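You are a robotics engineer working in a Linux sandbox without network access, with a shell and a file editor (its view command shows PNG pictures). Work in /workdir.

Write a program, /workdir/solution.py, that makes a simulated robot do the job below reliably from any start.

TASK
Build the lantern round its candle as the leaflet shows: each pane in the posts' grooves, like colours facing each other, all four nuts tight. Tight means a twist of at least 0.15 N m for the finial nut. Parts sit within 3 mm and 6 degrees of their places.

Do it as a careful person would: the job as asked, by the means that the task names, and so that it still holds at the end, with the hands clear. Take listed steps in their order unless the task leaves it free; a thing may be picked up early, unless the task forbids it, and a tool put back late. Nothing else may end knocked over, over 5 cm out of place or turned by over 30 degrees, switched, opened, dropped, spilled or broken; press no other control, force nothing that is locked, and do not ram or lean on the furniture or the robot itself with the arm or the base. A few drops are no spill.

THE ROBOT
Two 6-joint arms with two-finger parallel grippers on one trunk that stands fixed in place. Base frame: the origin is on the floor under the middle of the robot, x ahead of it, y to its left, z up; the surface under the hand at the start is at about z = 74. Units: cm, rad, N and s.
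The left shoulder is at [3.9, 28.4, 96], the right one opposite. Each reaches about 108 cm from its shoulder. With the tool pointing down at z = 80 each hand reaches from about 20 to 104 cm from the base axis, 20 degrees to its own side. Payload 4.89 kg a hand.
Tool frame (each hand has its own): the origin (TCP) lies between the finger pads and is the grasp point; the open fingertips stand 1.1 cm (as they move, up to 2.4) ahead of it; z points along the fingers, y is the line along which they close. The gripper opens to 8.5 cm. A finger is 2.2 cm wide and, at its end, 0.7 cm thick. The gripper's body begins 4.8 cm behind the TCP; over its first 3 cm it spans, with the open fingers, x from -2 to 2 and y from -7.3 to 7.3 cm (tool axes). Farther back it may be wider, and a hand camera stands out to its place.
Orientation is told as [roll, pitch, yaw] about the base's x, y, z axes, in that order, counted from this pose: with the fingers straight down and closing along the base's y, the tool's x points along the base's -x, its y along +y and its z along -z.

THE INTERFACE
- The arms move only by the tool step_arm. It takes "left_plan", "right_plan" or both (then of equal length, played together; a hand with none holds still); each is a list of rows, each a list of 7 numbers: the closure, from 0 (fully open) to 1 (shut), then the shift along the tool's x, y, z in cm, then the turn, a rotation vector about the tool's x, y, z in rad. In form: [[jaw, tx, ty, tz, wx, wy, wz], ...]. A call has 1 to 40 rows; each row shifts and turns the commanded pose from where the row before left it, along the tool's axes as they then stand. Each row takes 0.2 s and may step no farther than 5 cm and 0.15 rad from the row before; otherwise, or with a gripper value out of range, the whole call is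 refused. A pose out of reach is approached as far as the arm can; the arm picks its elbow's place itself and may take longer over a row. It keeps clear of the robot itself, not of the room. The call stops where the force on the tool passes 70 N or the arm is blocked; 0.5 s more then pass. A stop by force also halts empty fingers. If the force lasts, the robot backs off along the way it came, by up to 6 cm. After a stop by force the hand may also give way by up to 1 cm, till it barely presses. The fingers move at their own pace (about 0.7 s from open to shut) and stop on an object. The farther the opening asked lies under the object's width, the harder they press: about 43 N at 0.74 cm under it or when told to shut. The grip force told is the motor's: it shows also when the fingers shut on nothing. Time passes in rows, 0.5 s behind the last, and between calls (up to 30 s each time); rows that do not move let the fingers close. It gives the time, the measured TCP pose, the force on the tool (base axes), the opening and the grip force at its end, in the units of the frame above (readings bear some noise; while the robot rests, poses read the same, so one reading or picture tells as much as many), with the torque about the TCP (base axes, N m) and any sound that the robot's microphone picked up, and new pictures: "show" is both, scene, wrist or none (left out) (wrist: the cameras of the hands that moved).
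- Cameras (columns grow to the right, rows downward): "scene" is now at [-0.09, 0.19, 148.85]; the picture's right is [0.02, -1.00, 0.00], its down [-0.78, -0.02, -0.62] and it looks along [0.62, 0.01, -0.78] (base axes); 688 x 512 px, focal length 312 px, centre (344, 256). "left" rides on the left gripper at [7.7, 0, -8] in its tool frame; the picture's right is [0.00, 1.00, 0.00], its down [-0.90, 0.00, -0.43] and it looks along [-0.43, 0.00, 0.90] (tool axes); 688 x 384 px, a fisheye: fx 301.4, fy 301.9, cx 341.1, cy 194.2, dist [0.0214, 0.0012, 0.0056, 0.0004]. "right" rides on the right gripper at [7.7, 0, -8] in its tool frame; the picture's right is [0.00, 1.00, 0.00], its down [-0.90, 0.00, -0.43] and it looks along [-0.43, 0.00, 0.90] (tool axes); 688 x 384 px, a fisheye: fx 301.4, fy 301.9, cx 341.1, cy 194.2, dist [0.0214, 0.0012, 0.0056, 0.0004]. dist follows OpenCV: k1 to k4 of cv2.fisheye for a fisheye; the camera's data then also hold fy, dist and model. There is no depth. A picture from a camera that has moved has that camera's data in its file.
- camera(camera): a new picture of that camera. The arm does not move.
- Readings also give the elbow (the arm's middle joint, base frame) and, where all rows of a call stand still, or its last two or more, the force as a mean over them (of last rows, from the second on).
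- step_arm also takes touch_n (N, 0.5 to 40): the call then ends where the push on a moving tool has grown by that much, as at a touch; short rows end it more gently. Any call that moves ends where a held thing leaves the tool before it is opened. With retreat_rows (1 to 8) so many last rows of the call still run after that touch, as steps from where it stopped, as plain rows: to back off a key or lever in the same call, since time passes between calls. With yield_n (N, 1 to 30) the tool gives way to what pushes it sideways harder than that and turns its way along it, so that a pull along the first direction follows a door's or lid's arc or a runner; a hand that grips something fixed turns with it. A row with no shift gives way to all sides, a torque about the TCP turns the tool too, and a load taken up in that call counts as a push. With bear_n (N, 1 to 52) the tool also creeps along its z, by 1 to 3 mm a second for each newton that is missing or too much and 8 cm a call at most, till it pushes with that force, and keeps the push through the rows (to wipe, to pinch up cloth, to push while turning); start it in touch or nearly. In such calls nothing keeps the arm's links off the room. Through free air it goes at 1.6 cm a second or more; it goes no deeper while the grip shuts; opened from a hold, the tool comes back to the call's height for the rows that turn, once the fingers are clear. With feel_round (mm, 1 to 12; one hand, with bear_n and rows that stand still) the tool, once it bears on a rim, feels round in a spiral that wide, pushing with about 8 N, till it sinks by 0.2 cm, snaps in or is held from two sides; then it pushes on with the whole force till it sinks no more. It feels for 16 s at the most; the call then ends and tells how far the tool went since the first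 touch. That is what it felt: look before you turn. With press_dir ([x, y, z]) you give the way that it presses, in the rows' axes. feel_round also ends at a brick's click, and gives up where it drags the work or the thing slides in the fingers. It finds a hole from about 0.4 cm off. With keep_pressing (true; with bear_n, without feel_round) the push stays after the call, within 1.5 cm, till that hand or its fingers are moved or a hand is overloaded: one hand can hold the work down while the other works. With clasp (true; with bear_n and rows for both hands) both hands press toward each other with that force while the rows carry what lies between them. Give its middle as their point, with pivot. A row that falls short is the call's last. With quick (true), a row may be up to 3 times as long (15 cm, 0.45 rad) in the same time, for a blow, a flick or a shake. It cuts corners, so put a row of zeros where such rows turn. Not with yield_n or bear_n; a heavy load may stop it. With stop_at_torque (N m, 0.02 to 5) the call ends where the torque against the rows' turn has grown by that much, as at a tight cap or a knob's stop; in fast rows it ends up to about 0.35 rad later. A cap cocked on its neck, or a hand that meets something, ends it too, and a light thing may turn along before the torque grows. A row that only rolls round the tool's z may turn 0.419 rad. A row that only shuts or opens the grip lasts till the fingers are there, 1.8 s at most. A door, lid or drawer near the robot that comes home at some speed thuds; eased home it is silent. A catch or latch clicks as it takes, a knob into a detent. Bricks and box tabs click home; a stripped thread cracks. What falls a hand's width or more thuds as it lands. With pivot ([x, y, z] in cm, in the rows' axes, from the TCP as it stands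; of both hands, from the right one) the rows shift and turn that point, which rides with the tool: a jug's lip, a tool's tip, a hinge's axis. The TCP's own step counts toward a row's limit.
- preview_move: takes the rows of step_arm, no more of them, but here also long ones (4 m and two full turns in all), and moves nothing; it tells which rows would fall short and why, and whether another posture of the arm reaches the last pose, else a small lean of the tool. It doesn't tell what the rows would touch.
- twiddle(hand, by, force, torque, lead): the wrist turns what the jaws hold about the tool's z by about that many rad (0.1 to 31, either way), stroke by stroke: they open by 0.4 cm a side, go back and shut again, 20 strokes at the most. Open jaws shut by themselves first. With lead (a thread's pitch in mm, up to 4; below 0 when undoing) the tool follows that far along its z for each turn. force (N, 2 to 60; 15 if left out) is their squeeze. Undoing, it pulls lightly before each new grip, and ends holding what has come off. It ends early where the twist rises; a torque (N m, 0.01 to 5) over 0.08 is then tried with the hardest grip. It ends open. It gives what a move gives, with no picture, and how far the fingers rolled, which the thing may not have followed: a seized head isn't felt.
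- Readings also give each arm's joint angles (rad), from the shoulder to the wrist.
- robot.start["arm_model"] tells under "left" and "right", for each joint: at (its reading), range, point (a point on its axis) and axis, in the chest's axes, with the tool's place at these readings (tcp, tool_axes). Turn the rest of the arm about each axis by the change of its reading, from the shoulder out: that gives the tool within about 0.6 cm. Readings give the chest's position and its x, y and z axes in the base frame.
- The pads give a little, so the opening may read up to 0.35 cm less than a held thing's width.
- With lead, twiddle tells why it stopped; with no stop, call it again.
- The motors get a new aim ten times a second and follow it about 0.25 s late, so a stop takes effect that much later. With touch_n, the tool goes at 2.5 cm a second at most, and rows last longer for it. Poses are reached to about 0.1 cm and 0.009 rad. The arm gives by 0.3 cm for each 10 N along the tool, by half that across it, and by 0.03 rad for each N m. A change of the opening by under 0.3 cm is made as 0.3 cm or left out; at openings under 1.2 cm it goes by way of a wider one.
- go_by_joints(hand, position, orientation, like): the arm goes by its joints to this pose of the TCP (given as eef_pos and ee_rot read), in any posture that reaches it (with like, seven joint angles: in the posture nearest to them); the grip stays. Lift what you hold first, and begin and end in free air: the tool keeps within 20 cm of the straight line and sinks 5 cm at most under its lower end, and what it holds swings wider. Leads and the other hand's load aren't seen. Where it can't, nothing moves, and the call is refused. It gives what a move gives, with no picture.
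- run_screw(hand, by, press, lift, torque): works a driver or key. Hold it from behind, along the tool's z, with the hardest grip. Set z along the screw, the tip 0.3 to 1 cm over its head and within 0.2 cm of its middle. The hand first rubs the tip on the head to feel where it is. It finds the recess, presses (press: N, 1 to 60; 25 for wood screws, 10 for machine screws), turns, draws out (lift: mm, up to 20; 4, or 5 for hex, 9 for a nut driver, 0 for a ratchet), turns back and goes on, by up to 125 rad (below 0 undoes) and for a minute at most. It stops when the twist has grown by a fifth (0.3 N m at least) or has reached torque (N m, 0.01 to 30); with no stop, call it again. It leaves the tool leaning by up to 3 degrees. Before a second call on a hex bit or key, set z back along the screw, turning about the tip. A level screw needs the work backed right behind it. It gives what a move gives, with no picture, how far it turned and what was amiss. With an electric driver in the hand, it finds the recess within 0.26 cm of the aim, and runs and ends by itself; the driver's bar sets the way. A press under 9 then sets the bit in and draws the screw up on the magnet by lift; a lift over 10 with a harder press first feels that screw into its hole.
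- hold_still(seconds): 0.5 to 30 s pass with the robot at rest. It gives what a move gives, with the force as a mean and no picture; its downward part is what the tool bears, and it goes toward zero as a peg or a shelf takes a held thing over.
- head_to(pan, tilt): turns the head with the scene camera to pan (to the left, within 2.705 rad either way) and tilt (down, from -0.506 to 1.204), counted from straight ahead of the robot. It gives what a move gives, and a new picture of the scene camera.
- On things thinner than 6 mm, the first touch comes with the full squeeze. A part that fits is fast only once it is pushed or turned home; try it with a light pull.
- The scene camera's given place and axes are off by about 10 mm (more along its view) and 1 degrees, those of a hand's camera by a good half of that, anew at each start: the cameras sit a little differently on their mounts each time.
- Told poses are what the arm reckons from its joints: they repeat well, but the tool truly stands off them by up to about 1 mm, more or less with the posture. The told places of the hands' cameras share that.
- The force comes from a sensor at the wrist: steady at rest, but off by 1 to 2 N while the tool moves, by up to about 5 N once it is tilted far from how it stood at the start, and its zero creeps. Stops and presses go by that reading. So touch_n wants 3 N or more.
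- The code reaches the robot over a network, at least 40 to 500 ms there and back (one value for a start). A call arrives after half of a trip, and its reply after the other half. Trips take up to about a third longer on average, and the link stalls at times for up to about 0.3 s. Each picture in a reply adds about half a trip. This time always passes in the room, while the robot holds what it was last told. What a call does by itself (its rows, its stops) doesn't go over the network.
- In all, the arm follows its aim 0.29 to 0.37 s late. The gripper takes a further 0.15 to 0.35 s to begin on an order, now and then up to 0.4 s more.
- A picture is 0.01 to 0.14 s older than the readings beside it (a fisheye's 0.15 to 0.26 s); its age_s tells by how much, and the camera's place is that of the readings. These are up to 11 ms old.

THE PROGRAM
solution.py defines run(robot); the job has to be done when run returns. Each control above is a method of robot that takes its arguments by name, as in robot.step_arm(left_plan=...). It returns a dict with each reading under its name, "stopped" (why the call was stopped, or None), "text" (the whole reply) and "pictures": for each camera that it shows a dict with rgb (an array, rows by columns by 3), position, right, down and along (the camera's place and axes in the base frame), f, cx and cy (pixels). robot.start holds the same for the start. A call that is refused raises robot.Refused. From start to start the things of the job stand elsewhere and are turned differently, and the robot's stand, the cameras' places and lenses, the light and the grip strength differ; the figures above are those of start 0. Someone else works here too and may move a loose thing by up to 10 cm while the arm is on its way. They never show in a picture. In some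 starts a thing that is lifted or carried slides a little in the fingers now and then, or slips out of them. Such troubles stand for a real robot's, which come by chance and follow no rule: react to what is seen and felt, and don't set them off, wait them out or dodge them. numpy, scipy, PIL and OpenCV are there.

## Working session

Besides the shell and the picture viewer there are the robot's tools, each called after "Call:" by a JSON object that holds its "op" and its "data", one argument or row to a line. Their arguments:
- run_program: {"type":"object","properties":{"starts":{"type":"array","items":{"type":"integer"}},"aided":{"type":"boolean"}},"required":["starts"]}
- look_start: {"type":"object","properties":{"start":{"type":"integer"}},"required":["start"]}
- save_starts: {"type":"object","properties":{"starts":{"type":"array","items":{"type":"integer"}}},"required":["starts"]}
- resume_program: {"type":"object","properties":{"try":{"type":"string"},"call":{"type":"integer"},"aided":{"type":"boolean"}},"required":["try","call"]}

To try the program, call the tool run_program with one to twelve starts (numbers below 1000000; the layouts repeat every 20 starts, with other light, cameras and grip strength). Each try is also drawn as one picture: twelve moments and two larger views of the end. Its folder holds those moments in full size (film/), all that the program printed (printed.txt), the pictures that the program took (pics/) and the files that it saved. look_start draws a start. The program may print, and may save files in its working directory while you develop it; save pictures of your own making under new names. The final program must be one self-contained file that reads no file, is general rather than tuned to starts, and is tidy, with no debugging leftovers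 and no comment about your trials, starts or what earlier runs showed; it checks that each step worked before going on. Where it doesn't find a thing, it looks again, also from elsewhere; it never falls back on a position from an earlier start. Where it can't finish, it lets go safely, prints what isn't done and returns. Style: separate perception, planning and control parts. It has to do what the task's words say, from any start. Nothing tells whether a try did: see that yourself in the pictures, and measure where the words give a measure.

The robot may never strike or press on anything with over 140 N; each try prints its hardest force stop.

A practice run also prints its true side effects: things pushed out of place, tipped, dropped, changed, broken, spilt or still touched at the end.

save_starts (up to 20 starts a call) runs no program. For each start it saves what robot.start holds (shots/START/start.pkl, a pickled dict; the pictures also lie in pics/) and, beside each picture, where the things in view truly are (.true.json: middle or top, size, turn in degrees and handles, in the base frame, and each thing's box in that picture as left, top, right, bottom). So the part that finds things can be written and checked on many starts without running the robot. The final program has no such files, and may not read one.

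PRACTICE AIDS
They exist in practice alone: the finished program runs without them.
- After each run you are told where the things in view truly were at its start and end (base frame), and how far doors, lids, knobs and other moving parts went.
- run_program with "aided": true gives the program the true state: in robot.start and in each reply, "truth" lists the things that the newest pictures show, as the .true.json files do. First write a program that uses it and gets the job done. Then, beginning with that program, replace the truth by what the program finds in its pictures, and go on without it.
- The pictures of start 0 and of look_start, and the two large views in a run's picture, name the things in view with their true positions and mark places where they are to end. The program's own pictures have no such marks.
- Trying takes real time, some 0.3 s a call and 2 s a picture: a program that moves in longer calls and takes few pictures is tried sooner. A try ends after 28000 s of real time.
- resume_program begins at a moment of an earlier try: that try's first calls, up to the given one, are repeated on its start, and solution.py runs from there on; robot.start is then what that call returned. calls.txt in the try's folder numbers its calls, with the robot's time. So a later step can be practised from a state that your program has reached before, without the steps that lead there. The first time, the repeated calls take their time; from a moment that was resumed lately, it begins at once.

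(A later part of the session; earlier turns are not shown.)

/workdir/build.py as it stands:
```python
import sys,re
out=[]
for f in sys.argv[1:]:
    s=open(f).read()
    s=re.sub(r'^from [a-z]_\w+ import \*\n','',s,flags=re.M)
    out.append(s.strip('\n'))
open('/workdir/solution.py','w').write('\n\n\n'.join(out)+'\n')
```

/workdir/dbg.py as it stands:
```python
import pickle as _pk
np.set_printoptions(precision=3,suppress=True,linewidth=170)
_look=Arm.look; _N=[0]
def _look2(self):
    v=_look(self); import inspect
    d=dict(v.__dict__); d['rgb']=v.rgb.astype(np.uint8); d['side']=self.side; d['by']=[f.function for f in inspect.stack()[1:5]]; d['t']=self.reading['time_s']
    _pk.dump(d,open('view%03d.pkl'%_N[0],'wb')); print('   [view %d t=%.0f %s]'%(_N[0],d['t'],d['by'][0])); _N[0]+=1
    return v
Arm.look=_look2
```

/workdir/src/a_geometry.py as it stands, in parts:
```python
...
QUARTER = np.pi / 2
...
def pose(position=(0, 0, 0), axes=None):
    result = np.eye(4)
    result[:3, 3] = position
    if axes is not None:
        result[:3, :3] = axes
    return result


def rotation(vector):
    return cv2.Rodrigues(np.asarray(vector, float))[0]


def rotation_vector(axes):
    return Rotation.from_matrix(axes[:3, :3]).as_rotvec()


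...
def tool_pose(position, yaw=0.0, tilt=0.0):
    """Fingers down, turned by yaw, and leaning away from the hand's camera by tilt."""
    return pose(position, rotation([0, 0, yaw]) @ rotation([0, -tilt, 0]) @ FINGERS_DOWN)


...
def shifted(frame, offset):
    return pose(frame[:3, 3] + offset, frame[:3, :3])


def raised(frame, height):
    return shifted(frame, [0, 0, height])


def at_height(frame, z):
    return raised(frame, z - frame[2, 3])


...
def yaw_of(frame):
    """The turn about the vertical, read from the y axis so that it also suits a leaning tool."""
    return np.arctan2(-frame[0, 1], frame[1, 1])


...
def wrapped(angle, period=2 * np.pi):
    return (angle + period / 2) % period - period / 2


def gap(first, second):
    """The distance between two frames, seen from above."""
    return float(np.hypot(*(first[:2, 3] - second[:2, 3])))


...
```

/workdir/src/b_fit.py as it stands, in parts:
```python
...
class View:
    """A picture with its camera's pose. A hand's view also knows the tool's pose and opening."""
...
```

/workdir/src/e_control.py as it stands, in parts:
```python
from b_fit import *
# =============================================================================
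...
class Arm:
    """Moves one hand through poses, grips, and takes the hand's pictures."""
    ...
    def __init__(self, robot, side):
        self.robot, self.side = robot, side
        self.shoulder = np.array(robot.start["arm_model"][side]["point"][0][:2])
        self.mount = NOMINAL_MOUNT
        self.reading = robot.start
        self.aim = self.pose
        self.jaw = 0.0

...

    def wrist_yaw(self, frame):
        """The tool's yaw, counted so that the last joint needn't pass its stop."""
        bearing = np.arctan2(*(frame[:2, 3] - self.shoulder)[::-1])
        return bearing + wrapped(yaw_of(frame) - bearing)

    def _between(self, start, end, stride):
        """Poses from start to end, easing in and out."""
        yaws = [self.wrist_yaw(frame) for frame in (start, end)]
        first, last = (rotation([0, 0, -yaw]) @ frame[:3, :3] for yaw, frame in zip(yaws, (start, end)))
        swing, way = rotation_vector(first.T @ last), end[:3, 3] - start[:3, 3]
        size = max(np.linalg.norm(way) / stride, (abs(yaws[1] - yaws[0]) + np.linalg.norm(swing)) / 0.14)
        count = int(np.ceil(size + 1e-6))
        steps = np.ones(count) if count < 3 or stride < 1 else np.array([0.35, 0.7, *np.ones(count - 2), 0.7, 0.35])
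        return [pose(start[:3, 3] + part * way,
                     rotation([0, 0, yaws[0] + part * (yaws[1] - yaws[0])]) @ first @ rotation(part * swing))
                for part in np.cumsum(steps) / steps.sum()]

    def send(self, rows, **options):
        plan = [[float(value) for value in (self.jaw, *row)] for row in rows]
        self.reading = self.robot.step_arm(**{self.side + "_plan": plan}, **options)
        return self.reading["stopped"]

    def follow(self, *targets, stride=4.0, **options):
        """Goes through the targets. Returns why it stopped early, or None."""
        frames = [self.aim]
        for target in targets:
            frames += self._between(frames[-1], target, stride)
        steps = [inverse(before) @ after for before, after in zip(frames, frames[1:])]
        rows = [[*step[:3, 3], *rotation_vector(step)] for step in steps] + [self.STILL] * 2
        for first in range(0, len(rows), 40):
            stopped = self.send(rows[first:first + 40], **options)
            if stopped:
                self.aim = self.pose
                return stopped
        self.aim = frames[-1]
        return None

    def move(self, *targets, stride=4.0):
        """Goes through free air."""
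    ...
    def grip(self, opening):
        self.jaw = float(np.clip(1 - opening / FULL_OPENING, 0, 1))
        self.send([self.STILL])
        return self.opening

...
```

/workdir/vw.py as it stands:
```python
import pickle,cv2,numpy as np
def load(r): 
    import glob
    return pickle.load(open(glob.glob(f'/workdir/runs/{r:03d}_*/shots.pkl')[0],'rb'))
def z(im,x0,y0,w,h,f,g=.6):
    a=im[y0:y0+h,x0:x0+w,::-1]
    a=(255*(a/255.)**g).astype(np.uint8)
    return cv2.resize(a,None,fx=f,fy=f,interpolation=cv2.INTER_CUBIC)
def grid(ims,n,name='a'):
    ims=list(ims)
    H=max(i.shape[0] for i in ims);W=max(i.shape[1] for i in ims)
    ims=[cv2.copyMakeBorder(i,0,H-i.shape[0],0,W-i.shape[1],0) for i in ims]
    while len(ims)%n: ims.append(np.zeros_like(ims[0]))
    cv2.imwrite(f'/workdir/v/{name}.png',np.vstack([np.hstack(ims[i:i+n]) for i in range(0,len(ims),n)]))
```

```bash
cd /workdir && grep -v "\[view" runs/014_start4/printed.txt | cut -c1-180 | head -130
```

```text
roof held tcp [48.85 20.9  78.53] rot [-0.004, 0.005, -0.073] F [-0.64 -0.05  0.43] M [0.01, -0.03, 0.0] w 3.58 42.3 t 320.5 
in hand [ 0.037  0.007 -0.017  0.007 -0.001  0.002] [0.9411764705882353, 0.15789473684210525]
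in hand [-0.003 -0.022  0.005  0.006  0.001  0.   ] [0.8117647058823529, 0.3684210526315789]
   settle 1 [-0.018  0.016 -0.012  0.004 -0.003 -0.005]
enter tcp [65.99  2.52 90.72] rot [-0.002, 0.005, -0.007] F [-1.59 -0.8   6.86] M [-0.05, -0.13, 0.0] w 3.58 42.3 t 334.6 stopped in row 16 (left hand): the force
   truth [([66.0, 2.5, 88.3], 0.0, 0)]
   truth [([66.0, 2.5, 80.7], -90.0, 0)]
nut [ 54.227 -12.692  73.975   0.      0.      0.   ] 0.6333333333333333
nut held tcp [ 54.12 -12.73  76.62] rot [0.002, 0.002, 0.0] F [0.   0.27 0.11] M [-0.04, -0.02, 0.01] w 2.4 42.4 t 355.6 
   settle 2 [ 0.033 -0.019  0.06   0.005 -0.    -0.001]
   TEXT ["right joints allow a turn about the tool's z of: [5.76, -0.349]"]
nut touch tcp [60.85 -2.72 89.87] rot [0.007, 0.002, 3.121] F [-1.8 -1.3  0. ] M [-0.02, 0.01, 0.0] w 2.4 43.1 t 374.9 stopped in row 7 (right hand): the force
   truth [([66.6, -12.1, 75.1], -30.0, 0), ([60.8, -2.7, 88.2], 66.0, 0), ([69.1, -32.4, 75.1], -145.0, 0), ([47.8, -13.1, 75.1], -46.0, 0)]
stroke 0 tcp [60.84 -2.69 89.78] rot [0.0, -0.002, -2.082] F [-3.4 -0.7  2.3] M [-0.04, 0.07, 0.02] w 2.4 42.9 t 379.1 
stroke 1 tcp [60.82 -2.73 89.06] rot [0.003, 0.0, -2.08] F [-0.1  0.1  1.9] M [-0.03, 0.01, 0.04] w 2.56 43.1 t 391.1 
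stroke 2 tcp [60.82 -2.72 89.08] rot [0.002, 0.001, -2.077] F [-0.8  0.5  2.2] M [-0.15, -0.1, 0.02] w 2.56 43.0 t 402.6 
stroke 3 tcp [60.82 -2.74 89.03] rot [0.0, 0.002, -2.088] F [ 0.2  3.1 -0.3] M [-0.05, -0.03, 0.02] w 2.4 42.3 t 414.3 
stroke 4 tcp [60.82 -2.74 89.04] rot [0.002, 0.0, -2.08] F [ 0.4 -0.5  1.4] M [-0.03, 0.07, 0.03] w 2.59 43.0 t 425.9 
stroke 5 tcp [60.81 -2.69 88.99] rot [0.003, 0.0, -2.082] F [ 0.6  0.1 -0.9] M [-0.05, 0.02, 0.02] w 2.4 42.9 t 438.4 
stroke 6 tcp [60.81 -2.74 89.01] rot [0.001, 0.004, -1.977] F [-0.6  0.  -1.3] M [0.03, -0.14, 0.02] w 2.56 42.8 t 455.0 
stroke 7 tcp [60.8  -2.83 89.1 ] rot [-0.001, -0.002, 1.478] F [-1.3  0.1 -0.4] M [-0.07, -0.06, -0.12] w 2.4 42.6 t 467.2 stopped in row 13 (right hand): the torq
stopped in row 13 (right hand): the torque grew by the amount asked; the commanded pose is now the measured one
   TEXT ["right joints allow a turn about the tool's z of: [4.014, -1.92]", 'stopped in row 13 (right hand): the torque grew by the amount asked; the commanded pose is now the meas
   truth [([66.6, -12.1, 75.1], -30.0, 0), ([60.8, -2.7, 87.6], 62.0, 0), ([69.1, -32.4, 75.1], -145.0, 0), ([47.8, -13.1, 75.1], -46.0, 0)]
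   truth [([66.0, 2.5, 80.7], -90.0, 0)]
regrip tcp [60.77 -2.66 89.13] rot [0.004, 0.002, 2.126] F [-1.85 -0.71 -0.9 ] M [0.11, -0.05, 0.01] w 2.53 42.4 t 474.6 
    2.081 [-0.01, -0.14, 0.1] [-4.1 -0.6 -0.3] 2.53 []
    2.032 [0.01, -0.09, 0.14] [-3.7 -0.7 -0.5] 2.53 []
    1.983 [-0.04, -0.1, 0.15] [-4.4 -0.6  0.1] 2.53 []
   truth [([66.0, 2.5, 80.7], -90.0, 0)]
    1.93 [-0.01, 0.0, 0.2] [-2.7 -0.9 -0.2] 2.53 []
    1.885 [0.09, -0.16, 0.18] [-3.3 -0.8 -1. ] 2.53 []
    1.831 [0.0, 0.09, 0.26] [-4.9 -0.4  0.5] 2.53 []
   truth [([66.0, 2.5, 80.7], -90.0, 0)]
    1.787 [0.11, 0.08, 0.3] [-4.4 -1.  -0.4] 2.53 []
    1.738 [-0.07, 0.09, 0.35] [-4.4 -0.4  0. ] 2.53 []
   truth [([66.6, -12.1, 75.1], -30.0, 0), ([60.8, -2.7, 87.6], 40.0, 0), ([69.1, -32.4, 75.1], -145.0, 0), ([47.8, -13.1, 75.1], -46.0, 0)]
   truth [([66.0, 2.5, 80.7], -90.0, 0)]
   TEXT ["right joints allow a turn about the tool's z of: [4.363, -1.745]"]
nut [ 47.859 -13.128  73.975   0.      0.      0.   ] 0.6833333333333333
nut held tcp [ 47.77 -13.09  76.62] rot [-0.002, -0.002, 0.005] F [-0.09  0.04 -0.89] M [-0.03, -0.01, 0.01] w 2.59 43.0 t 509.8 
   settle 1 [ 0.028  0.014  0.07  -0.003 -0.003 -0.005]
   TEXT ["right joints allow a turn about the tool's z of: [5.585, -0.349]"]
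nut touch tcp [71.29 -2.73 89.69] rot [-0.005, -0.005, 3.042] F [-0.3 -0.1 -0.3] M [-0.07, -0.01, 0.02] w 2.59 42.7 t 527.5 stopped in row 10 (right hand): the forc
   truth [([66.6, -12.1, 75.1], -30.0, 0), ([60.8, -2.7, 87.6], 41.0, 0), ([69.1, -32.4, 75.1], -145.0, 0), ([71.2, -2.7, 88.2], 128.0, 0)]
stroke 0 tcp [71.27 -2.69 89.62] rot [-0.002, 0.005, -2.157] F [-1.  -0.2  3.5] M [-0.13, -0.15, 0.03] w 2.59 42.5 t 531.7 
stroke 1 tcp [71.22 -2.76 88.96] rot [-0.002, -0.004, -2.162] F [-0.3 -2.9 -1.3] M [-0.03, 0.04, 0.03] w 2.4 42.9 t 544.7 
stroke 2 tcp [71.22 -2.76 89.04] rot [0.0, 0.0, -2.165] F [2.8 0.6 1.3] M [-0.02, -0.06, 0.03] w 2.59 42.6 t 556.2 
stroke 3 tcp [71.24 -2.73 89.05] rot [0.004, -0.003, -2.161] F [-0.6 -2.6  0.6] M [-0.07, 0.08, 0.01] w 2.53 43.1 t 567.7 
stroke 4 tcp [71.27 -2.74 89.08] rot [0.0, 0.0, -2.164] F [4.1 0.3 1. ] M [0.0, 0.02, 0.03] w 2.4 42.9 t 579.1 
stroke 5 tcp [71.22 -2.78 89.03] rot [-0.002, -0.002, -2.162] F [-1.4 -2.9  1.8] M [-0.02, -0.06, 0.02] w 2.59 42.9 t 591.4 
stroke 6 tcp [71.24 -2.77 89.1 ] rot [0.0, 0.0, -2.058] F [-0.4 -3.  -0.4] M [-0.08, 0.01, 0.02] w 2.53 42.5 t 607.5 
stroke 7 tcp [71.24 -2.72 89.13] rot [0.0, 0.004, 1.478] F [-0.2 -0.5 -1. ] M [0.06, -0.02, -0.04] w 2.53 42.8 t 618.6 stopped in row 12 (right hand): the torq
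stopped in row 12 (right hand): the torque grew by the amount asked; the commanded pose is now the measured one
   TEXT ["right joints allow a turn about the tool's z of: [4.189, -1.92]", 'stopped in row 12 (right hand): the torque grew by the amount asked; the commanded pose is now the meas
   truth [([66.6, -12.1, 75.1], -30.0, 0), ([60.8, -2.7, 87.6], 40.0, 0), ([69.1, -32.4, 75.1], -145.0, 0), ([71.2, -2.7, 87.6], 115.0, 0)]
   truth [([66.0, 2.5, 80.7], -90.0, 0)]
regrip tcp [71.24 -2.73 89.13] rot [0.002, 0.004, 2.046] F [-0.46  0.14 -1.47] M [-0.04, -0.03, 0.01] w 2.59 42.6 t 624.4 
    2.007 [-0.01, -0.22, 0.17] [-0.3  0.2 -1.4] 2.59 []
    1.96 [0.13, -0.16, 0.16] [ 1.5 -0.1 -0.4] 2.59 []
    1.906 [0.1, -0.27, 0.23] [ 0.6  0.  -0.7] 2.59 []
   truth [([66.0, 2.5, 80.7], -90.0, 0)]
    1.855 [-0.03, 0.33, 0.2] [ 0.7 -0.3 -0.8] 2.59 []
    1.81 [0.05, -0.06, 0.28] [-0.6 -0.5 -0.3] 2.59 []
    1.759 [0.08, -0.18, 0.16] [-0.3 -0.4 -0.9] 2.59 []
   truth [([66.0, 2.5, 80.7], -90.0, 0)]
    1.702 [0.01, 0.18, 0.16] [ 0.1 -0.3 -0.2] 2.56 []
    1.655 [0.04, 0.01, 0.12] [ 0.2 -0.3 -0.8] 2.56 []
    1.606 [0.0, 0.23, 0.05] [ 1.   0.  -0.4] 2.56 []
   truth [([66.0, 2.5, 80.7], -90.0, 0)]
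    1.55 [0.09, -0.12, 0.03] [ 0.8 -0.2 -1. ] 2.53 []
    1.501 [-0.05, 0.08, -0.02] [ 1.   0.6 -1. ] 2.5 []
    1.449 [0.01, 0.12, -0.08] [ 0.7 -0.2 -0.4] 2.43 []
   truth [([66.0, 2.5, 80.7], -90.0, 0)]
    1.408 [-0.05, 0.02, 0.28] [ 0.4  0.2 -0.3] 2.4 []
    1.363 [0.06, -0.05, 0.31] [ 0.6  0.  -0.8] 2.4 []
    1.313 [-0.01, -0.08, 0.43] [-1.1 -0.5 -0.6] 2.4 []
   truth [([66.0, 2.5, 80.7], -90.0, 0)]
    1.262 [0.04, -0.12, 0.39] [ 1.1 -0.4 -0.3] 2.4 []
    1.217 [-0.03, 0.02, 0.56] [-0.6 -0.3  0. ] 2.43 []
    1.17 [0.23, 0.21, 0.55] [ 1.  -0.9 -0.9] 2.43 []
   truth [([66.0, 2.5, 80.7], -90.0, 0)]
    1.122 [-0.05, -0.07, 0.65] [-0.2 -0.3 -0.6] 2.43 []
    1.07 [0.11, 0.05, 0.52] [ 0.7 -0.7 -1.1] 2.5 []
    1.016 [0.18, 0.09, 0.48] [ 1.  -1.1 -1.4] 2.53 []
   truth [([66.0, 2.5, 80.7], -90.0, 0)]
    0.969 [-0.12, -0.13, 0.45] [ 0.6 -0.4 -0.2] 2.53 []
    0.918 [-0.12, -0.13, 0.39] [ 0.6 -0.3 -1.1] 2.56 []
    0.859 [0.04, 0.11, 0.29] [-0.1  0.1 -0.6] 2.56 []
   truth [([66.0, 2.5, 80.7], -90.0, 0)]
   truth [([66.6, -12.1, 75.1], -30.0, 0), ([60.8, -2.7, 87.6], 40.0, 0), ([69.1, -32.4, 75.1], -145.0, 0), ([71.2, -2.7, 87.6], 88.0, 0)]
   truth [([66.0, 2.5, 80.7], -90.0, 0)]
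   TEXT ["right joints allow a turn about the tool's z of: [3.491, -2.443]"]
nut [ 66.632 -12.076  73.975   0.      0.      0.   ] 0.6166666666666667
nut held tcp [ 66.6  -12.13  76.56] rot [0.002, -0.002, 0.002] F [ 0.47 -0.76 -0.43] M [0.12, 0.03, 0.03] w 2.53 42.9 t 679.2 
   settle 0 [ 0.007  0.021 -0.03  -0.004  0.001  0.007]
   TEXT ["right joints allow a turn about the tool's z of: [5.76, -0.349]"]
nut touch tcp [60.87  7.66 89.86] rot [-0.002, -0.001, -3.038] F [-0.5 -0.3 -1.4] M [0.03, -0.1, 0.01] w 2.43 42.8 t 695.0 stopped in row 7 (right hand): the force
   truth [([60.8, 7.7, 88.4], 165.0, 1), ([60.8, -2.7, 87.6], 40.0, 0), ([69.1, -32.4, 75.1], -145.0, 0), ([71.2, -2.7, 87.6], 88.0, 0)]
stroke 0 tcp [60.86  7.71 89.61] rot [0.0, -0.002, -1.958] F [ 0.2 -0.1  1.2] M [-0.04, 0.01, 0.02] w 2.43 42.7 t 699.2 
stroke 1 tcp [60.87  7.71 89.02] rot [0.002, -0.002, -1.967] F [0.  3.6 1.3] M [-0.06, -0.01, 0.03] w 2.59 42.9 t 710.6 
stroke 2 tcp [60.82  7.62 89.07] rot [0.003, 0.0, -1.967] F [-0.8 -3.1  1. ] M [-0.04, 0.0, 0.02] w 2.4 43.0 t 722.1 
stroke 3 tcp [60.82  7.66 89.08] rot [0.0, 0.0, -1.97] F [ 0.5 -0.3  1.7] M [-0.02, 0.02, 0.02] w 2.56 42.4 t 733.5 
stroke 4 tcp [60.84  7.67 89.06] rot [0.0, 0.002, -1.964] F [ 0.4  0.1 -1.1] M [-0.02, 0.04, 0.03] w 2.56 43.0 t 745.0 
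stroke 5 tcp [60.86  7.69 89.03] rot [0.0, -0.002, -1.962] F [ 0.6 -0.2 -0.5] M [0.01, 0.0, 0.01] w 2.4 43.1 t 756.5 
stroke 6 tcp [60.82  7.69 89.07] rot [0.002, 0.002, -1.965] F [ 0.3 -0.4  2.3] M [0.01, 0.03, 0.03] w 2.59 42.6 t 768.2 
stroke 7 tcp [60.83  7.64 89.15] rot [0.0, 0.0, 1.356] F [ 0.   0.2 -0.5] M [0.01, -0.07, -0.12] w 2.4 42.9 t 778.4 stopped in row 6 (right hand): the torqu
stopped in row 6 (right hand): the torque grew by the amount asked; the commanded pose is now the measured one
   TEXT ["right joints allow a turn about the tool's z of: [3.84, -2.094]", 'stopped in row 6 (right hand): the torque grew by the amount asked; the commanded pose is now the measu
   truth [([60.8, 7.7, 87.6], 145.0, 0), ([60.8, -2.7, 87.6], 40.0, 0), ([69.1, -32.4, 75.1], -145.0, 0), ([71.2, -2.7, 87.6], 88.0, 0)]
   truth [([66.0, 2.5, 80.7], -90.0, 0)]
regrip tcp [60.84  7.64 89.17] rot [0.002, 0.0, 2.248] F [ 0.19  0.62 -0.76] M [-0.11, 0.03, -0.03] w 2.5 42.5 t 784.8 
    2.194 [-0.04, 0.07, -0.1] [-0.6 -2.7 -0.6] 2.43 []
    2.154 [-0.03, 0.05, 0.09] [ 0.2 -0.1 -0.4] 2.4 []
    2.105 [0.0, -0.02, 0.13] [-0.5 -0.5 -0.1] 2.4 []
   truth [([66.0, 2.5, 80.7], -90.0, 0)]
    2.056 [-0.02, -0.03, 0.14] [ 0.8  0.6 -1.2] 2.4 []
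    2.004 [-0.07, 0.0, 0.2] [ 0.5  0.  -1.1] 2.4 []
    1.957 [0.09, 0.07, 0.18] [ 0.7 -0.5 -0.6] 2.4 []
   truth [([66.0, 2.5, 80.7], -90.0, 0)]
    1.91 [0.01, -0.01, 0.21] [ 0.3  0.5 -1.1] 2.4 []
    1.859 [0.02, -0.11, 0.25] [-0.8 -0.6 -0.1] 2.4 []
    1.806 [0.0, -0.06, 0.28] [ 0.5 -0.6 -0.9] 2.4 []
   truth [([66.0, 2.5, 80.7], -90.0, 0)]
    1.761 [-0.04, -0.05, 0.34] [-0.4 -0.6 -0.3] 2.4 []
    1.711 [0.02, -0.05, 0.4] [-0.2 -0.2 -0.8] 2.4 []
    1.663 [-0.01, 0.23, 0.41] [ 0.9  0.4 -0.6] 2.4 []
   truth [([66.0, 2.5, 80.7], -90.0, 0)]
    1.614 [-0.01, 0.25, 0.4] [ 1.   0.4 -0.6] 2.43 []
    1.569 [-0.08, 0.08, 0.53] [-0.4 -0.2  0.2] 2.43 []
```

```bash
cd /workdir && python - <<'EOF'
import pickle,numpy as np,glob,cv2,json
s=pickle.load(open('shots/0/start.pkl','rb'))
for side in ('left','right'):
    m=s['arm_model'][side]
    for k,v in m.items(): print(side,k,v)
from vw import grid
ims=[]
for n in range(20):
    s=pickle.load(open(f'shots/{n}/start.pkl','rb'))
    ims.append(cv2.resize(s['pictures']['scene']['rgb'][0:300,100:600,::-1],None,fx=.8,fy=.8,interpolation=cv2.INTER_AREA))
grid(ims,4)
print(s['arm_model']['left']['point'][0], s['chest position'])
EOF
```

```text
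left at [0.14957, 0.36931, 0.0, 1.42977, 1.79856, 1.57045, 0.14923]
left range [[-2.96706, 2.96706], [-1.65806, 1.95477], [0.0, 0.0], [0.03491, 2.86234], [-1.15192, 4.76475], [-2.96706, 2.96706], [-3.05433, 3.05433]]
left point [[6.0, 42.0, 0.0], [3.94, 28.35, 0.0], [3.94, 28.35, 0.0], [21.07, 39.02, 39.63], [58.82, 33.33, 30.76], [56.93, 20.77, 30.76], [66.81, 19.28, 20.76]]
left axis [[0.0, 0.0, -1.0], [0.1491, 0.9888, 0.0], [0.0, 0.0, 0.0], [0.1491, 0.9888, 0.0], [-0.1491, -0.9888, 0.0], [0.9888, -0.1491, -0.0005], [0.0006, 0.0002, 1.0]]
left slides [False, False, False, False, False, False, False]
left tcp [66.81, 19.28, 6.55]
left tool_axes [[-1.0, 0.0003, 0.0006], [0.0003, 1.0, -0.0002], [-0.0006, -0.0002, -1.0]]
right at [-0.07714, 0.45396, 0.0, 1.40796, 1.86227, 1.57045, -0.07697]
right range [[-2.96706, 2.96706], [-1.65806, 1.95477], [0.0, 0.0], [0.03491, 2.86234], [-1.15192, 4.76475], [-2.96706, 2.96706], [-3.05433, 3.05433]]
right point [[6.0, -42.0, 0.0], [7.06, -28.24, 0.0], [7.06, -28.24, 0.0], [24.64, -42.74, 38.2], [62.07, -45.63, 26.94], [63.05, -32.97, 26.94], [73.03, -33.74, 16.95]]
right axis [[0.0, 0.0, 1.0], [0.077, 0.997, 0.0], [0.0, 0.0, 0.0], [0.077, 0.997, 0.0], [-0.077, -0.997, 0.0], [-0.997, 0.077, -0.0004], [0.0004, 0.0003, -1.0]]
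right slides [False, False, False, False, False, False, False]
right tcp [73.03, -33.73, 2.74]
right tool_axes [[-1.0, 0.0001, -0.0004], [0.0001, 1.0, 0.0003], [0.0004, 0.0003, -1.0]]
[6.0, 42.0, 0.0] [-0.01, -0.01, 96.0]
```

View /workdir/v/a.png

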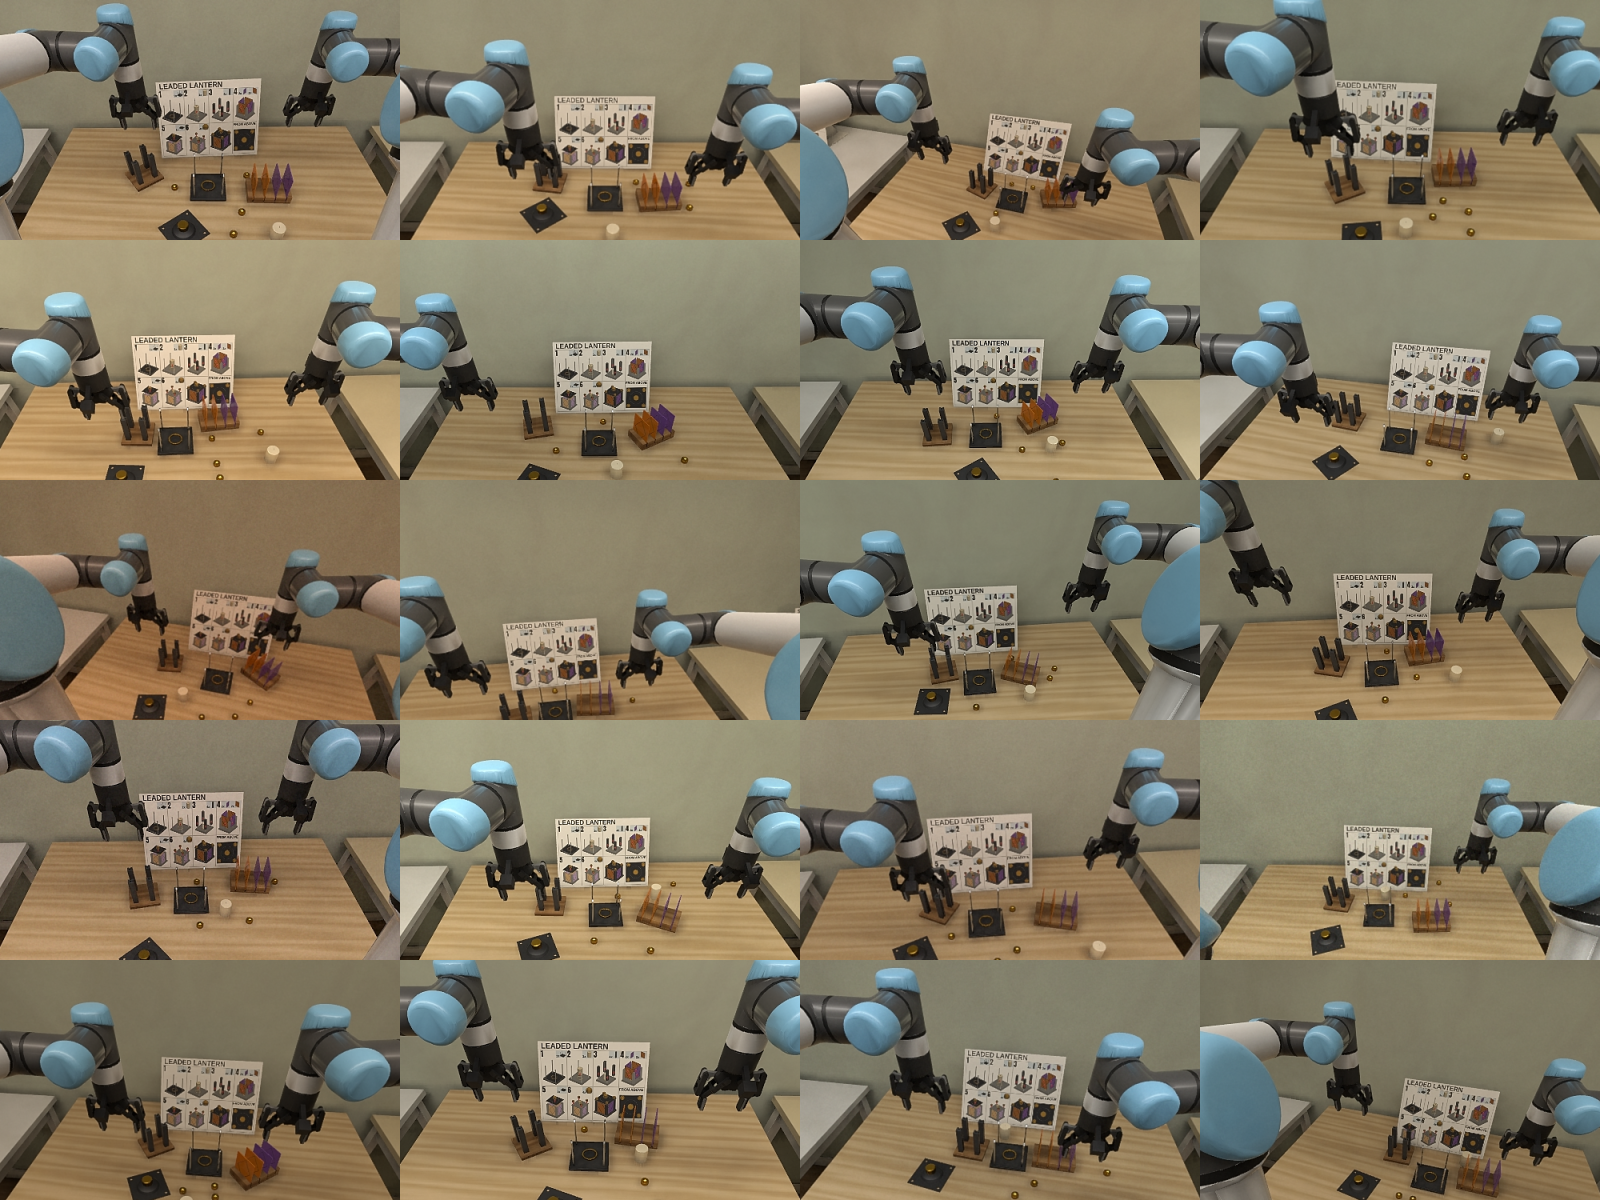

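```bash
cd /workdir && cat > src/d_reach.py <<'EOF'
from b_fit import *
# =============================================================================
# Planning: what an arm can reach
# =============================================================================


class Reach:
    """The geometry of one arm, elbow up, taken from the robot's own model of it."""

    WRIST_STOP = 2.95

    def __init__(self, start, side):
        model = start["arm_model"][side]
        points, across = np.array(model["point"]), np.array(model["axis"][1])
        spans = np.diff(points, axis=0)
        lengths = np.linalg.norm(spans - np.outer(spans @ across, across), axis=1)
        self.shoulder = points[0] + start["chest position"]
        self.offset = (points[5] - points[0]) @ across
        self.span = lengths[2] + lengths[3]
        self.drop = (model["tcp"] - points[5]) @ np.array(model["tool_axes"][2])
        wrist = model["tcp"] - self.drop * np.array(model["tool_axes"][2])
        self.knuckle = np.linalg.norm(wrist - points[5])

    def posture(self, tool):
        """The arm's heading, its wrist's two joints (base frame) and the last joint's angle."""
        wrist = tool[:3, 3] - self.drop * tool[:3, 2]
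        x, y, _ = wrist - self.shoulder
        heading = np.arctan2(y, x) - np.arcsin(self.offset / max(np.hypot(x, y), 20))
        out = np.cross(tool[:3, 2], [-np.sin(heading), np.cos(heading), 0])
        out /= np.linalg.norm(out)
        return heading, wrist, wrist - self.knuckle * out, np.arctan2(-out @ tool[:3, 1], -out @ tool[:3, 0])

    def spare(self, tool):
        """How many cm farther the arm could stretch; below zero where the pose is out of reach."""
        _, _, inner, roll = self.posture(tool)
        stretch = np.sqrt(max(((inner - self.shoulder) ** 2).sum() - self.offset ** 2, 0))
        return self.span - stretch if abs(roll) < self.WRIST_STOP else -10.0

    def unwound_yaw(self, tool):
        """The tool's yaw, counted so that the last joint needn't pass its stop."""
        heading, _, _, roll = self.posture(tool)
        return heading + roll + wrapped(yaw_of(tool) - heading - roll)

    def within(self, tool, spare=1.5):
        """The pose, drawn toward the shoulder as far as need be."""
        back = (self.shoulder - tool[:3, 3]) * [1, 1, 0]
        for _ in range(60):
            if self.spare(tool) >= spare:
                break
            tool = shifted(tool, back / np.linalg.norm(back) * 0.5)
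        return tool
EOF
python - <<'EOF'
import sys,pickle; sys.path.insert(0,'/workdir/src')
from d_reach import *
s=pickle.load(open('/workdir/shots/0/start.pkl','rb'))
for side in('left','right'):
    r=Reach(s,side); print(r.__dict__); T=tool_pose(s[side+'_eef_pos']); print(r.posture(T),r.spare(T),s[side+'_joint angles'])
    print(r.posture(tool_pose(s[side+'_eef_pos'],1.0,.3))[3])
EOF
python - <<'EOF'
s=open('/workdir/src/e_control.py').read()
s=s.replace("from b_fit import *","from d_reach import *")
s=s.replace("""        self.shoulder = np.array(robot.start["arm_model"][side]["point"][0][:2])\n""","""        self.reach = Reach(robot.start, side)\n""")
a=s.index("    def wrist_yaw"); b=s.index("    def _between")
s=s[:a]+s[b:]
s=s.replace("self.wrist_yaw(frame)","self.reach.unwound_yaw(frame)")
open('/workdir/src/e_control.py','w').write(s)
EOF
cat > exp12.py <<'EOF'
import json
def run(robot):
    A={s:Arm(robot,s) for s in('left','right')}; L,R=A['left'],A['right']
    sg={'left':1,'right':-1}; TR={}
    park={s:tool_pose([45,50*sg[s],104]) for s in A}
    for a in(R,L): a.move(at_height(a.aim,max(a.aim[2,3],104)),park[a.side])
    def look(a,tag):
        rep=robot.camera(camera=a.side); v=View(rep['pictures'][a.side],a.pose[:3,3],a.mount,a.opening)
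        for t in rep['truth']: TR[(t['name'],tuple(t['centre']))]=t
        d=dict(v.__dict__); d['rgb']=v.rgb.astype(np.uint8); d['side']=a.side; d['tag']=tag; D.append(d); return v
    D=[]
    for a in(R,L):
        for x,y in((48,32),(68,32),(88,32),(84,9),(66,9),(48,9)):
            a.move(a.reach.within(tool_pose([x,y*sg[a.side],107],0,-.2 if x<80 else 0))); look(a,'survey')
        a.move(park[a.side])
    by=lambda n:[t for t in TR.values() if t['name']==n]
    b=np.array([*by('lantern base')[0]['centre'][:2],74])
    for a in(R,L):
        a.move(a.reach.within(tool_pose(b+[0,0,28])));look(a,'cal')
        for yaw,tilt,off in((-1.57,.4,(0,4,20)),(-1.57,-.45,(0,-4,19)),(1.57,-.45,(0,4,19)),(1.57,0,(0,0,18)),(0,0,(0,0,18)),(0,0,(0,0,9))):
            T=tool_pose(b+off,yaw,tilt); W=a.reach.within(T)
            if off[2]>10 or gap(T,W)<.1: a.move(W); look(a,'cal')
        a.move(raised(a.aim,10),a.reach.within(at_height(a.aim,100)))
        if a is R:
            a.grip(2.6)
            for t in (by('amber pane')[:1]+by('violet pane')[:1]):
                a.move(a.reach.within(tool_pose([*t['centre'][:2],92],np.radians(wrapped(t['yaw'],180))))); look(a,'pane')
            a.grip(4.2)
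            for t in by('finial nut')[:2]+by('lantern candle'):
                T=a.reach.within(tool_pose([*t['centre'][:2],93])); a.move(T); look(a,'nut' if 'nut' in t['name'] else 'candle')
        else:
            a.grip(3.6)
            for k,t in enumerate(by('grooved post')):
                a.move(a.reach.within(tool_pose([*t['centre'][:2],91],np.radians(wrapped(t['yaw'],90)+(0,90,0,-90)[k])))); look(a,'post')
            t=by('lantern roof')[0]; a.grip(5.5); a.move(at_height(a.aim,94),tool_pose([*t['centre'][:2],94],np.radians(wrapped(t['yaw'],90)))); look(a,'roof')
        a.move(a.reach.within(at_height(a.aim,100)),park[a.side]); a.grip(8.5)
    if by('lantern base')[0]['centre'][0]<62:
        L.move(tool_pose([48,12,102])); R.move(tool_pose([48,-40,104]),tool_pose([48,-22,110],QUARTER,1.2)); look(R,'hand')
        L.move(tool_pose([48,12,102],QUARTER)); look(R,'hand'); D[-1]['other']=L.pose; L.grip(3); look(R,'hand')
    _pk.dump((D,list(TR.values())),open('data.pkl','wb'))
    print(by('leaflet'))
EOF
python build.py src/a_geometry.py src/b_fit.py src/d_reach.py src/e_control.py dbg.py exp12.py
```

```text
{'shoulder': array([ 5.99, 41.99, 96.01]), 'offset': np.float64(-13.398561), 'span': np.float64(81.6913703989668), 'drop': np.float64(24.20437), 'knuckle': np.float64(10.005363923601726)}
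(np.float64(-0.14964568936637768), array([ 66.81   ,  19.27   , 126.74437]), array([ 56.91645639,  20.76167761, 126.74437   ]), np.float64(0.14964568936637768)) 19.97244546872809 [0.15, 0.37, 0.0, 1.429, 1.798, 1.571, 0.15]
1.241998575271688
{'shoulder': array([  5.99, -42.01,  96.01]), 'offset': np.float64(13.395760000000001), 'span': np.float64(81.70075459895435), 'drop': np.float64(24.203764000000003), 'knuckle': np.float64(9.999797732346991)}
(np.float64(-0.07736202273813986), array([ 73.02    , -33.77    , 122.943764]), array([ 63.05011115, -32.99716684, 122.943764  ]), np.float64(0.07736202273813986)) 19.386480924199077 [-0.077, 0.454, 0.0, 1.408, 1.862, 1.571, -0.077]
1.16200748487477
```

Call:
{"op": "run_program", "data": {
  "starts": [0,1,2,3],
  "aided": true
}}

```text
start 0: the program ran to its end; ended at 191 s after 92 calls; force stops 0; side effects: none; picture: runs/015_start0/film.png
truly, at the start (base frame, cm): lantern candle middle [44.0, -25.2, 76.9], turned -9.0 degrees; grooved post middle [67.8, 24.4, 80.9], turned -53.0 degrees; grooved post middle [71.7, 19.1, 80.9], turned -53.0 degrees; grooved post middle [73.0, 28.4, 80.9], turned -53.0 degrees; grooved post middle [77.0, 23.1, 80.9], turned -53.0 degrees; amber pane middle [63.6, -19.3, 80.2], turned -1.0 degrees; violet pane middle [63.3, -31.3, 80.2], turned -1.0 degrees; amber pane middle [63.5, -23.3, 80.2], turned -1.0 degrees; violet pane middle [63.4, -27.3, 80.2], turned -1.0 degrees; lantern roof middle [46.1, 6.1, 76.1], turned 128.0 degrees; finial nut middle [65.9, 10.6, 75.1], turned 155.0 degrees; finial nut middle [72.5, -18.4, 75.1], turned -103.0 degrees; finial nut middle [53.9, -14.7, 75.1], turned -51.0 degrees; finial nut middle [44.5, -11.0, 75.1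], turned -150.0 degrees; pane rack middle [63.5, -25.3, 75.7], turned -91.0 degrees; peg board middle [72.4, 23.7, 75.5], turned -53.0 degrees
truly, at the end (base frame, cm): lantern candle middle [44.0, -25.2, 76.9], turned -9.0 degrees; grooved post middle [67.8, 24.4, 80.9], turned -53.0 degrees; grooved post middle [71.7, 19.1, 80.9], turned -53.0 degrees; grooved post middle [73.0, 28.4, 80.9], turned -53.0 degrees; grooved post middle [77.0, 23.1, 80.9], turned -53.0 degrees; amber pane middle [63.6, -19.3, 80.2], turned -1.0 degrees; violet pane middle [63.3, -31.3, 80.2], turned -1.0 degrees; amber pane middle [63.5, -23.3, 80.2], turned -1.0 degrees; violet pane middle [63.4, -27.3, 80.2], turned -1.0 degrees; lantern roof middle [46.1, 6.1, 76.1], turned 128.0 degrees; finial nut middle [65.9, 10.6, 75.1], turned 155.0 degrees; finial nut middle [72.5, -18.4, 75.1], turned -103.0 degrees; finial nut middle [53.9, -14.7, 75.1], turned -51.0 degrees; finial nut middle [44.5, -11.0, 75.1], turned -150.0 degrees; pane rack middle [63.5, -25.3, 75.7], turned -91.0 degrees
[{'name': 'leaflet', 'centre': [94.3, -2.9, 87.3], 'size': [42.0, 19.3, 26.5], 'yaw': -87.0, 'tilt': 0, 'foot_top_z': [74.0, 100.5]}]

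start 1: the program crashed; ended at 71 s after 39 calls; force stops 0; side effects: none; picture: runs/015_start1/film.png
truly, at the start (base frame, cm): lantern candle middle [56.6, -4.8, 76.9], turned 125.0 degrees; grooved post middle [83.0, 24.0, 80.9], turned -99.0 degrees; grooved post middle [82.0, 17.4, 80.9], turned -99.0 degrees; grooved post middle [89.5, 23.0, 80.9], turned -99.0 degrees; grooved post middle [88.5, 16.5, 80.9], turned -99.0 degrees; amber pane middle [74.2, -17.3, 80.2], turned 4.0 degrees; violet pane middle [75.1, -29.2, 80.2], turned 4.0 degrees; amber pane middle [74.5, -21.3, 80.2], turned 4.0 degrees; violet pane middle [74.8, -25.2, 80.2], turned 4.0 degrees; lantern roof middle [67.8, 20.9, 76.1], turned 129.0 degrees; finial nut middle [48.5, -27.4, 75.1], turned 151.0 degrees; finial nut middle [84.8, -37.8, 75.1], turned -156.0 degrees; finial nut middle [85.8, -15.9, 75.1], turned 52.0 degrees; finial nut middle [71.0, -34.9, 75.1], turned 69.0 degrees; pane rack middle [74.6, -23.2, 75.7], turned -86.0 degrees; lantern base middle [76.0, -2.5, 80.7], turned -90.0 degrees
truly, at the end (base frame, cm): lantern candle middle [56.6, -4.8, 76.9], turned 125.0 degrees; grooved post middle [83.0, 24.0, 80.9], turned -99.0 degrees; grooved post middle [82.0, 17.4, 80.9], turned -99.0 degrees; grooved post middle [89.5, 23.0, 80.9], turned -99.0 degrees; grooved post middle [88.5, 16.5, 80.9], turned -99.0 degrees; amber pane middle [74.2, -17.3, 80.2], turned 4.0 degrees; violet pane middle [75.1, -29.2, 80.2], turned 4.0 degrees; amber pane middle [74.5, -21.3, 80.2], turned 4.0 degrees; violet pane middle [74.8, -25.2, 80.2], turned 4.0 degrees; lantern roof middle [67.8, 20.9, 76.1], turned 129.0 degrees; finial nut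 middle [48.5, -27.4, 75.1], turned 151.0 degrees; finial nut middle [84.8, -37.8, 75.1], turned -156.0 degrees; finial nut middle [85.8, -15.9, 75.1], turned 52.0 degrees; finial nut middle [71.0, -34.9, 75.1], turned 69.0 degrees; lantern base middle [76.0, -2.5, 80.7], turned -90.0 degrees; pane rack middle [74.6, -23.2, 75.7], turned -86.0 degrees
Traceback (most recent call last):
  File "solution.py", line 611, in run
    if off[2]>10 or gap(T,W)<.1: a.move(W); look(a,'cal')
                                 ~~~~~~^^^
  File "solution.py", line 563, in move
    raise Setback(f"the {self.side} hand fell short of its aim")
<run_path>.Setback: the right hand fell short of its aim

start 2: the program crashed; ended at 86 s after 39 calls; force stops 0; side effects: none; picture: runs/015_start2/film.png
truly, at the start (base frame, cm): lantern candle middle [52.8, 16.5, 76.9], turned 7.0 degrees; grooved post middle [73.6, 34.0, 80.9], turned -108.0 degrees; grooved post middle [71.5, 27.7, 80.9], turned -108.0 degrees; grooved post middle [79.9, 31.9, 80.9], turned -108.0 degrees; grooved post middle [77.8, 25.6, 80.9], turned -108.0 degrees; amber pane middle [75.4, -3.3, 80.2], turned 16.0 degrees; violet pane middle [78.8, -14.8, 80.2], turned 16.0 degrees; amber pane middle [76.5, -7.2, 80.2], turned 16.0 degrees; violet pane middle [77.7, -11.0, 80.2], turned 16.0 degrees; lantern roof middle [49.4, 31.4, 76.1], turned -133.0 degrees; finial nut middle [60.6, 18.2, 75.1], turned 79.0 degrees; finial nut middle [87.3, -8.4, 75.1], turned 3.0 degrees; finial nut middle [82.8, 3.9, 75.1], turned 102.0 degrees; finial nut middle [82.4, 15.2, 75.1], turned 27.0 degrees; pane rack middle [77.1, -9.1, 75.7], turned -74.0 degrees; lantern base middle [71.0, 12.5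, 80.7], turned -90.0 degrees
truly, at the end (base frame, cm): lantern candle middle [52.8, 16.5, 76.9], turned 7.0 degrees; grooved post middle [73.6, 34.0, 80.9], turned -108.0 degrees; grooved post middle [71.5, 27.7, 80.9], turned -108.0 degrees; grooved post middle [79.9, 31.9, 80.9], turned -108.0 degrees; grooved post middle [77.8, 25.6, 80.9], turned -108.0 degrees; amber pane middle [75.4, -3.3, 80.2], turned 16.0 degrees; violet pane middle [78.8, -14.8, 80.2], turned 16.0 degrees; amber pane middle [76.5, -7.2, 80.2], turned 16.0 degrees; violet pane middle [77.7, -11.0, 80.2], turned 16.0 degrees; lantern roof middle [49.4, 31.4, 76.1], turned -133.0 degrees; finial nut middle [60.6, 18.2, 75.1], turned 79.0 degrees; finial nut middle [82.8, 3.9, 75.1], turned 102.0 degrees; finial nut middle [82.4, 15.2, 75.1], turned 27.0 degrees; lantern base middle [71.0, 12.5, 80.7], turned -90.0 degrees; pane rack middle [77.1, -9.1, 75.7], turned -74.0 degrees; peg board middle [75.7, 29.8, 75.5], turned -108.0 degrees
Traceback (most recent call last):
  File "solution.py", line 611, in run
    if off[2]>10 or gap(T,W)<.1: a.move(W); look(a,'cal')
                                 ~~~~~~^^^
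  File "solution.py", line 563, in move
    raise Setback(f"the {self.side} hand fell short of its aim")
<run_path>.Setback: the right hand fell short of its aim

start 3: the program crashed; ended at 78 s after 38 calls; force stops 0; side effects: none; picture: runs/015_start3/film.png
truly, at the start (base frame, cm): lantern candle middle [56.4, -2.1, 76.9], turned 109.0 degrees; grooved post middle [72.4, 22.3, 80.9], turned -61.0 degrees; grooved post middle [75.6, 16.5, 80.9], turned -61.0 degrees; grooved post middle [78.1, 25.5, 80.9], turned -61.0 degrees; grooved post middle [81.4, 19.8, 80.9], turned -61.0 degrees; amber pane middle [83.6, -14.8, 80.2], turned 4.0 degrees; violet pane middle [84.4, -26.7, 80.2], turned 4.0 degrees; amber pane middle [83.9, -18.7, 80.2], turned 4.0 degrees; violet pane middle [84.1, -22.7, 80.2], turned 4.0 degrees; lantern roof middle [54.0, 12.1, 76.1], turned 97.0 degrees; finial nut middle [63.3, -11.4, 75.1], turned 150.0 degrees; finial nut middle [71.0, -15.7, 75.1], turned 100.0 degrees; finial nut middle [66.0, -24.1, 75.1], turned 55.0 degrees; finial nut middle [56.9, -23.5, 75.1], turned -170.0 degrees; pane rack middle [84.0, -20.7, 75.7], turned -86.0 degrees; peg board middle [76.9, 21.0, 75.5], turned -61.0 degrees
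truly, at the end (base frame, cm): lantern candle middle [56.4, -2.1, 76.9], turned 109.0 degrees; grooved post middle [72.4, 22.3, 80.9], turned -61.0 degrees; grooved post middle [75.6, 16.5, 80.9], turned -61.0 degrees; grooved post middle [78.1, 25.5, 80.9], turned -61.0 degrees; grooved post middle [81.4, 19.8, 80.9], turned -61.0 degrees; amber pane middle [83.6, -14.8, 80.2], turned 4.0 degrees; violet pane middle [84.4, -26.7, 80.2], turned 4.0 degrees; amber pane middle [83.9, -18.7, 80.2], turned 4.0 degrees; violet pane middle [84.1, -22.7, 80.2], turned 4.0 degrees; lantern roof middle [54.0, 12.1, 76.1], turned 97.0 degrees; finial nut middle [63.3, -11.4, 75.1], turned 150.0 degrees; finial nut middle [71.0, -15.7, 75.1], turned 100.0 degrees; finial nut middle [66.0, -24.1, 75.1], turned 55.0 degrees; finial nut middle [56.9, -23.5, 75.1], turned -170.0 degrees; lantern base middle [76.0, -2.5, 80.7], turned -90.0 degrees; pane rack middle [84.0, -20.7, 75.7], turned -86.0 degrees
Traceback (most recent call last):
  File "solution.py", line 611, in run
    if off[2]>10 or gap(T,W)<.1: a.move(W); look(a,'cal')
                                 ~~~~~~^^^
  File "solution.py", line 563, in move
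    raise Setback(f"the {self.side} hand fell short of its aim")
<run_path>.Setback: the right hand fell short of its aim
```

```bash
ls /workdir/runs
```

```text
002_start5
003_start4
004_start4
005_start4
006_start4
007_start4
008_start4
009_start4
010_start4
011_start4
012_start4
013_start4
014_start4
015_start0
015_start1
015_start2
015_start3
```

```bash
cd /workdir && python - <<'EOF'
s=open('src/d_reach.py').read()
a=s.index("    def within")
s=s[:a]+'''    def within(self, tool, spare=1.5):
        """The pose, drawn toward the shoulder as far as need be."""
        for _ in range(4):
            lack = spare - self.slack(tool)
            if lack <= 0:
                break
            heading = self.posture(tool)[0]
            tool = shifted(tool, -1.05 * lack * np.array([np.cos(heading), np.sin(heading), 0]))
        return tool

    def path(self, start, end, stride):
        """Poses from start to end that ease in and out and stay within reach."""
        yaws = [self.unwound_yaw(frame) for frame in (start, end)]
        first, last = (rotation([0, 0, -yaw]) @ frame[:3, :3] for yaw, frame in zip(yaws, (start, end)))
        swing, way = rotation_vector(first.T @ last), end[:3, 3] - start[:3, 3]
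        spare = min(1.0, self.slack(start), self.slack(end)) - 0.3
        size = max(np.linalg.norm(way) / stride, (abs(yaws[1] - yaws[0]) + np.linalg.norm(swing)) / 0.14)
        for count in range(int(np.ceil(size + 1e-6)), 400):
            steps = np.array([0.35, 0.7, *np.ones(count - 2), 0.7, 0.35] if count > 2 and stride > 1 else np.ones(count))
            frames = [self.within(pose(start[:3, 3] + part * way,
                                       rotation([0, 0, yaws[0] + part * (yaws[1] - yaws[0])])
                                       @ first @ rotation(part * swing)), spare)
                      for part in np.cumsum(steps) / steps.sum()]
            if np.linalg.norm(np.diff([frame[:3, 3] for frame in [start, *frames]], axis=0), axis=1).max() < 4.9:
                break
        return frames
'''
a=s.index("    def spare"); b=s.index("    def unwound_yaw")
s=s[:a]+'''    def slack(self, tool):
        """How many cm farther the arm could stretch; below zero where the pose is too far away."""
        inner = self.posture(tool)[2]
        return self.span - np.sqrt(max(((inner - self.shoulder) ** 2).sum() - self.offset ** 2, 0))

    def can_turn(self, tool):
        return abs(self.posture(tool)[3]) < self.WRIST_STOP

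'''+s[b:]
open('src/d_reach.py','w').write(s)
s=open('src/e_control.py').read()
a=s.index("    def _between"); b=s.index("    def send")
s=s[:a]+s[b:]
s=s.replace("self._between(","self.reach.path(")
open('src/e_control.py','w').write(s)
EOF
python build.py src/a_geometry.py src/b_fit.py src/d_reach.py src/e_control.py dbg.py exp12.py
```

```text
(no output)
```

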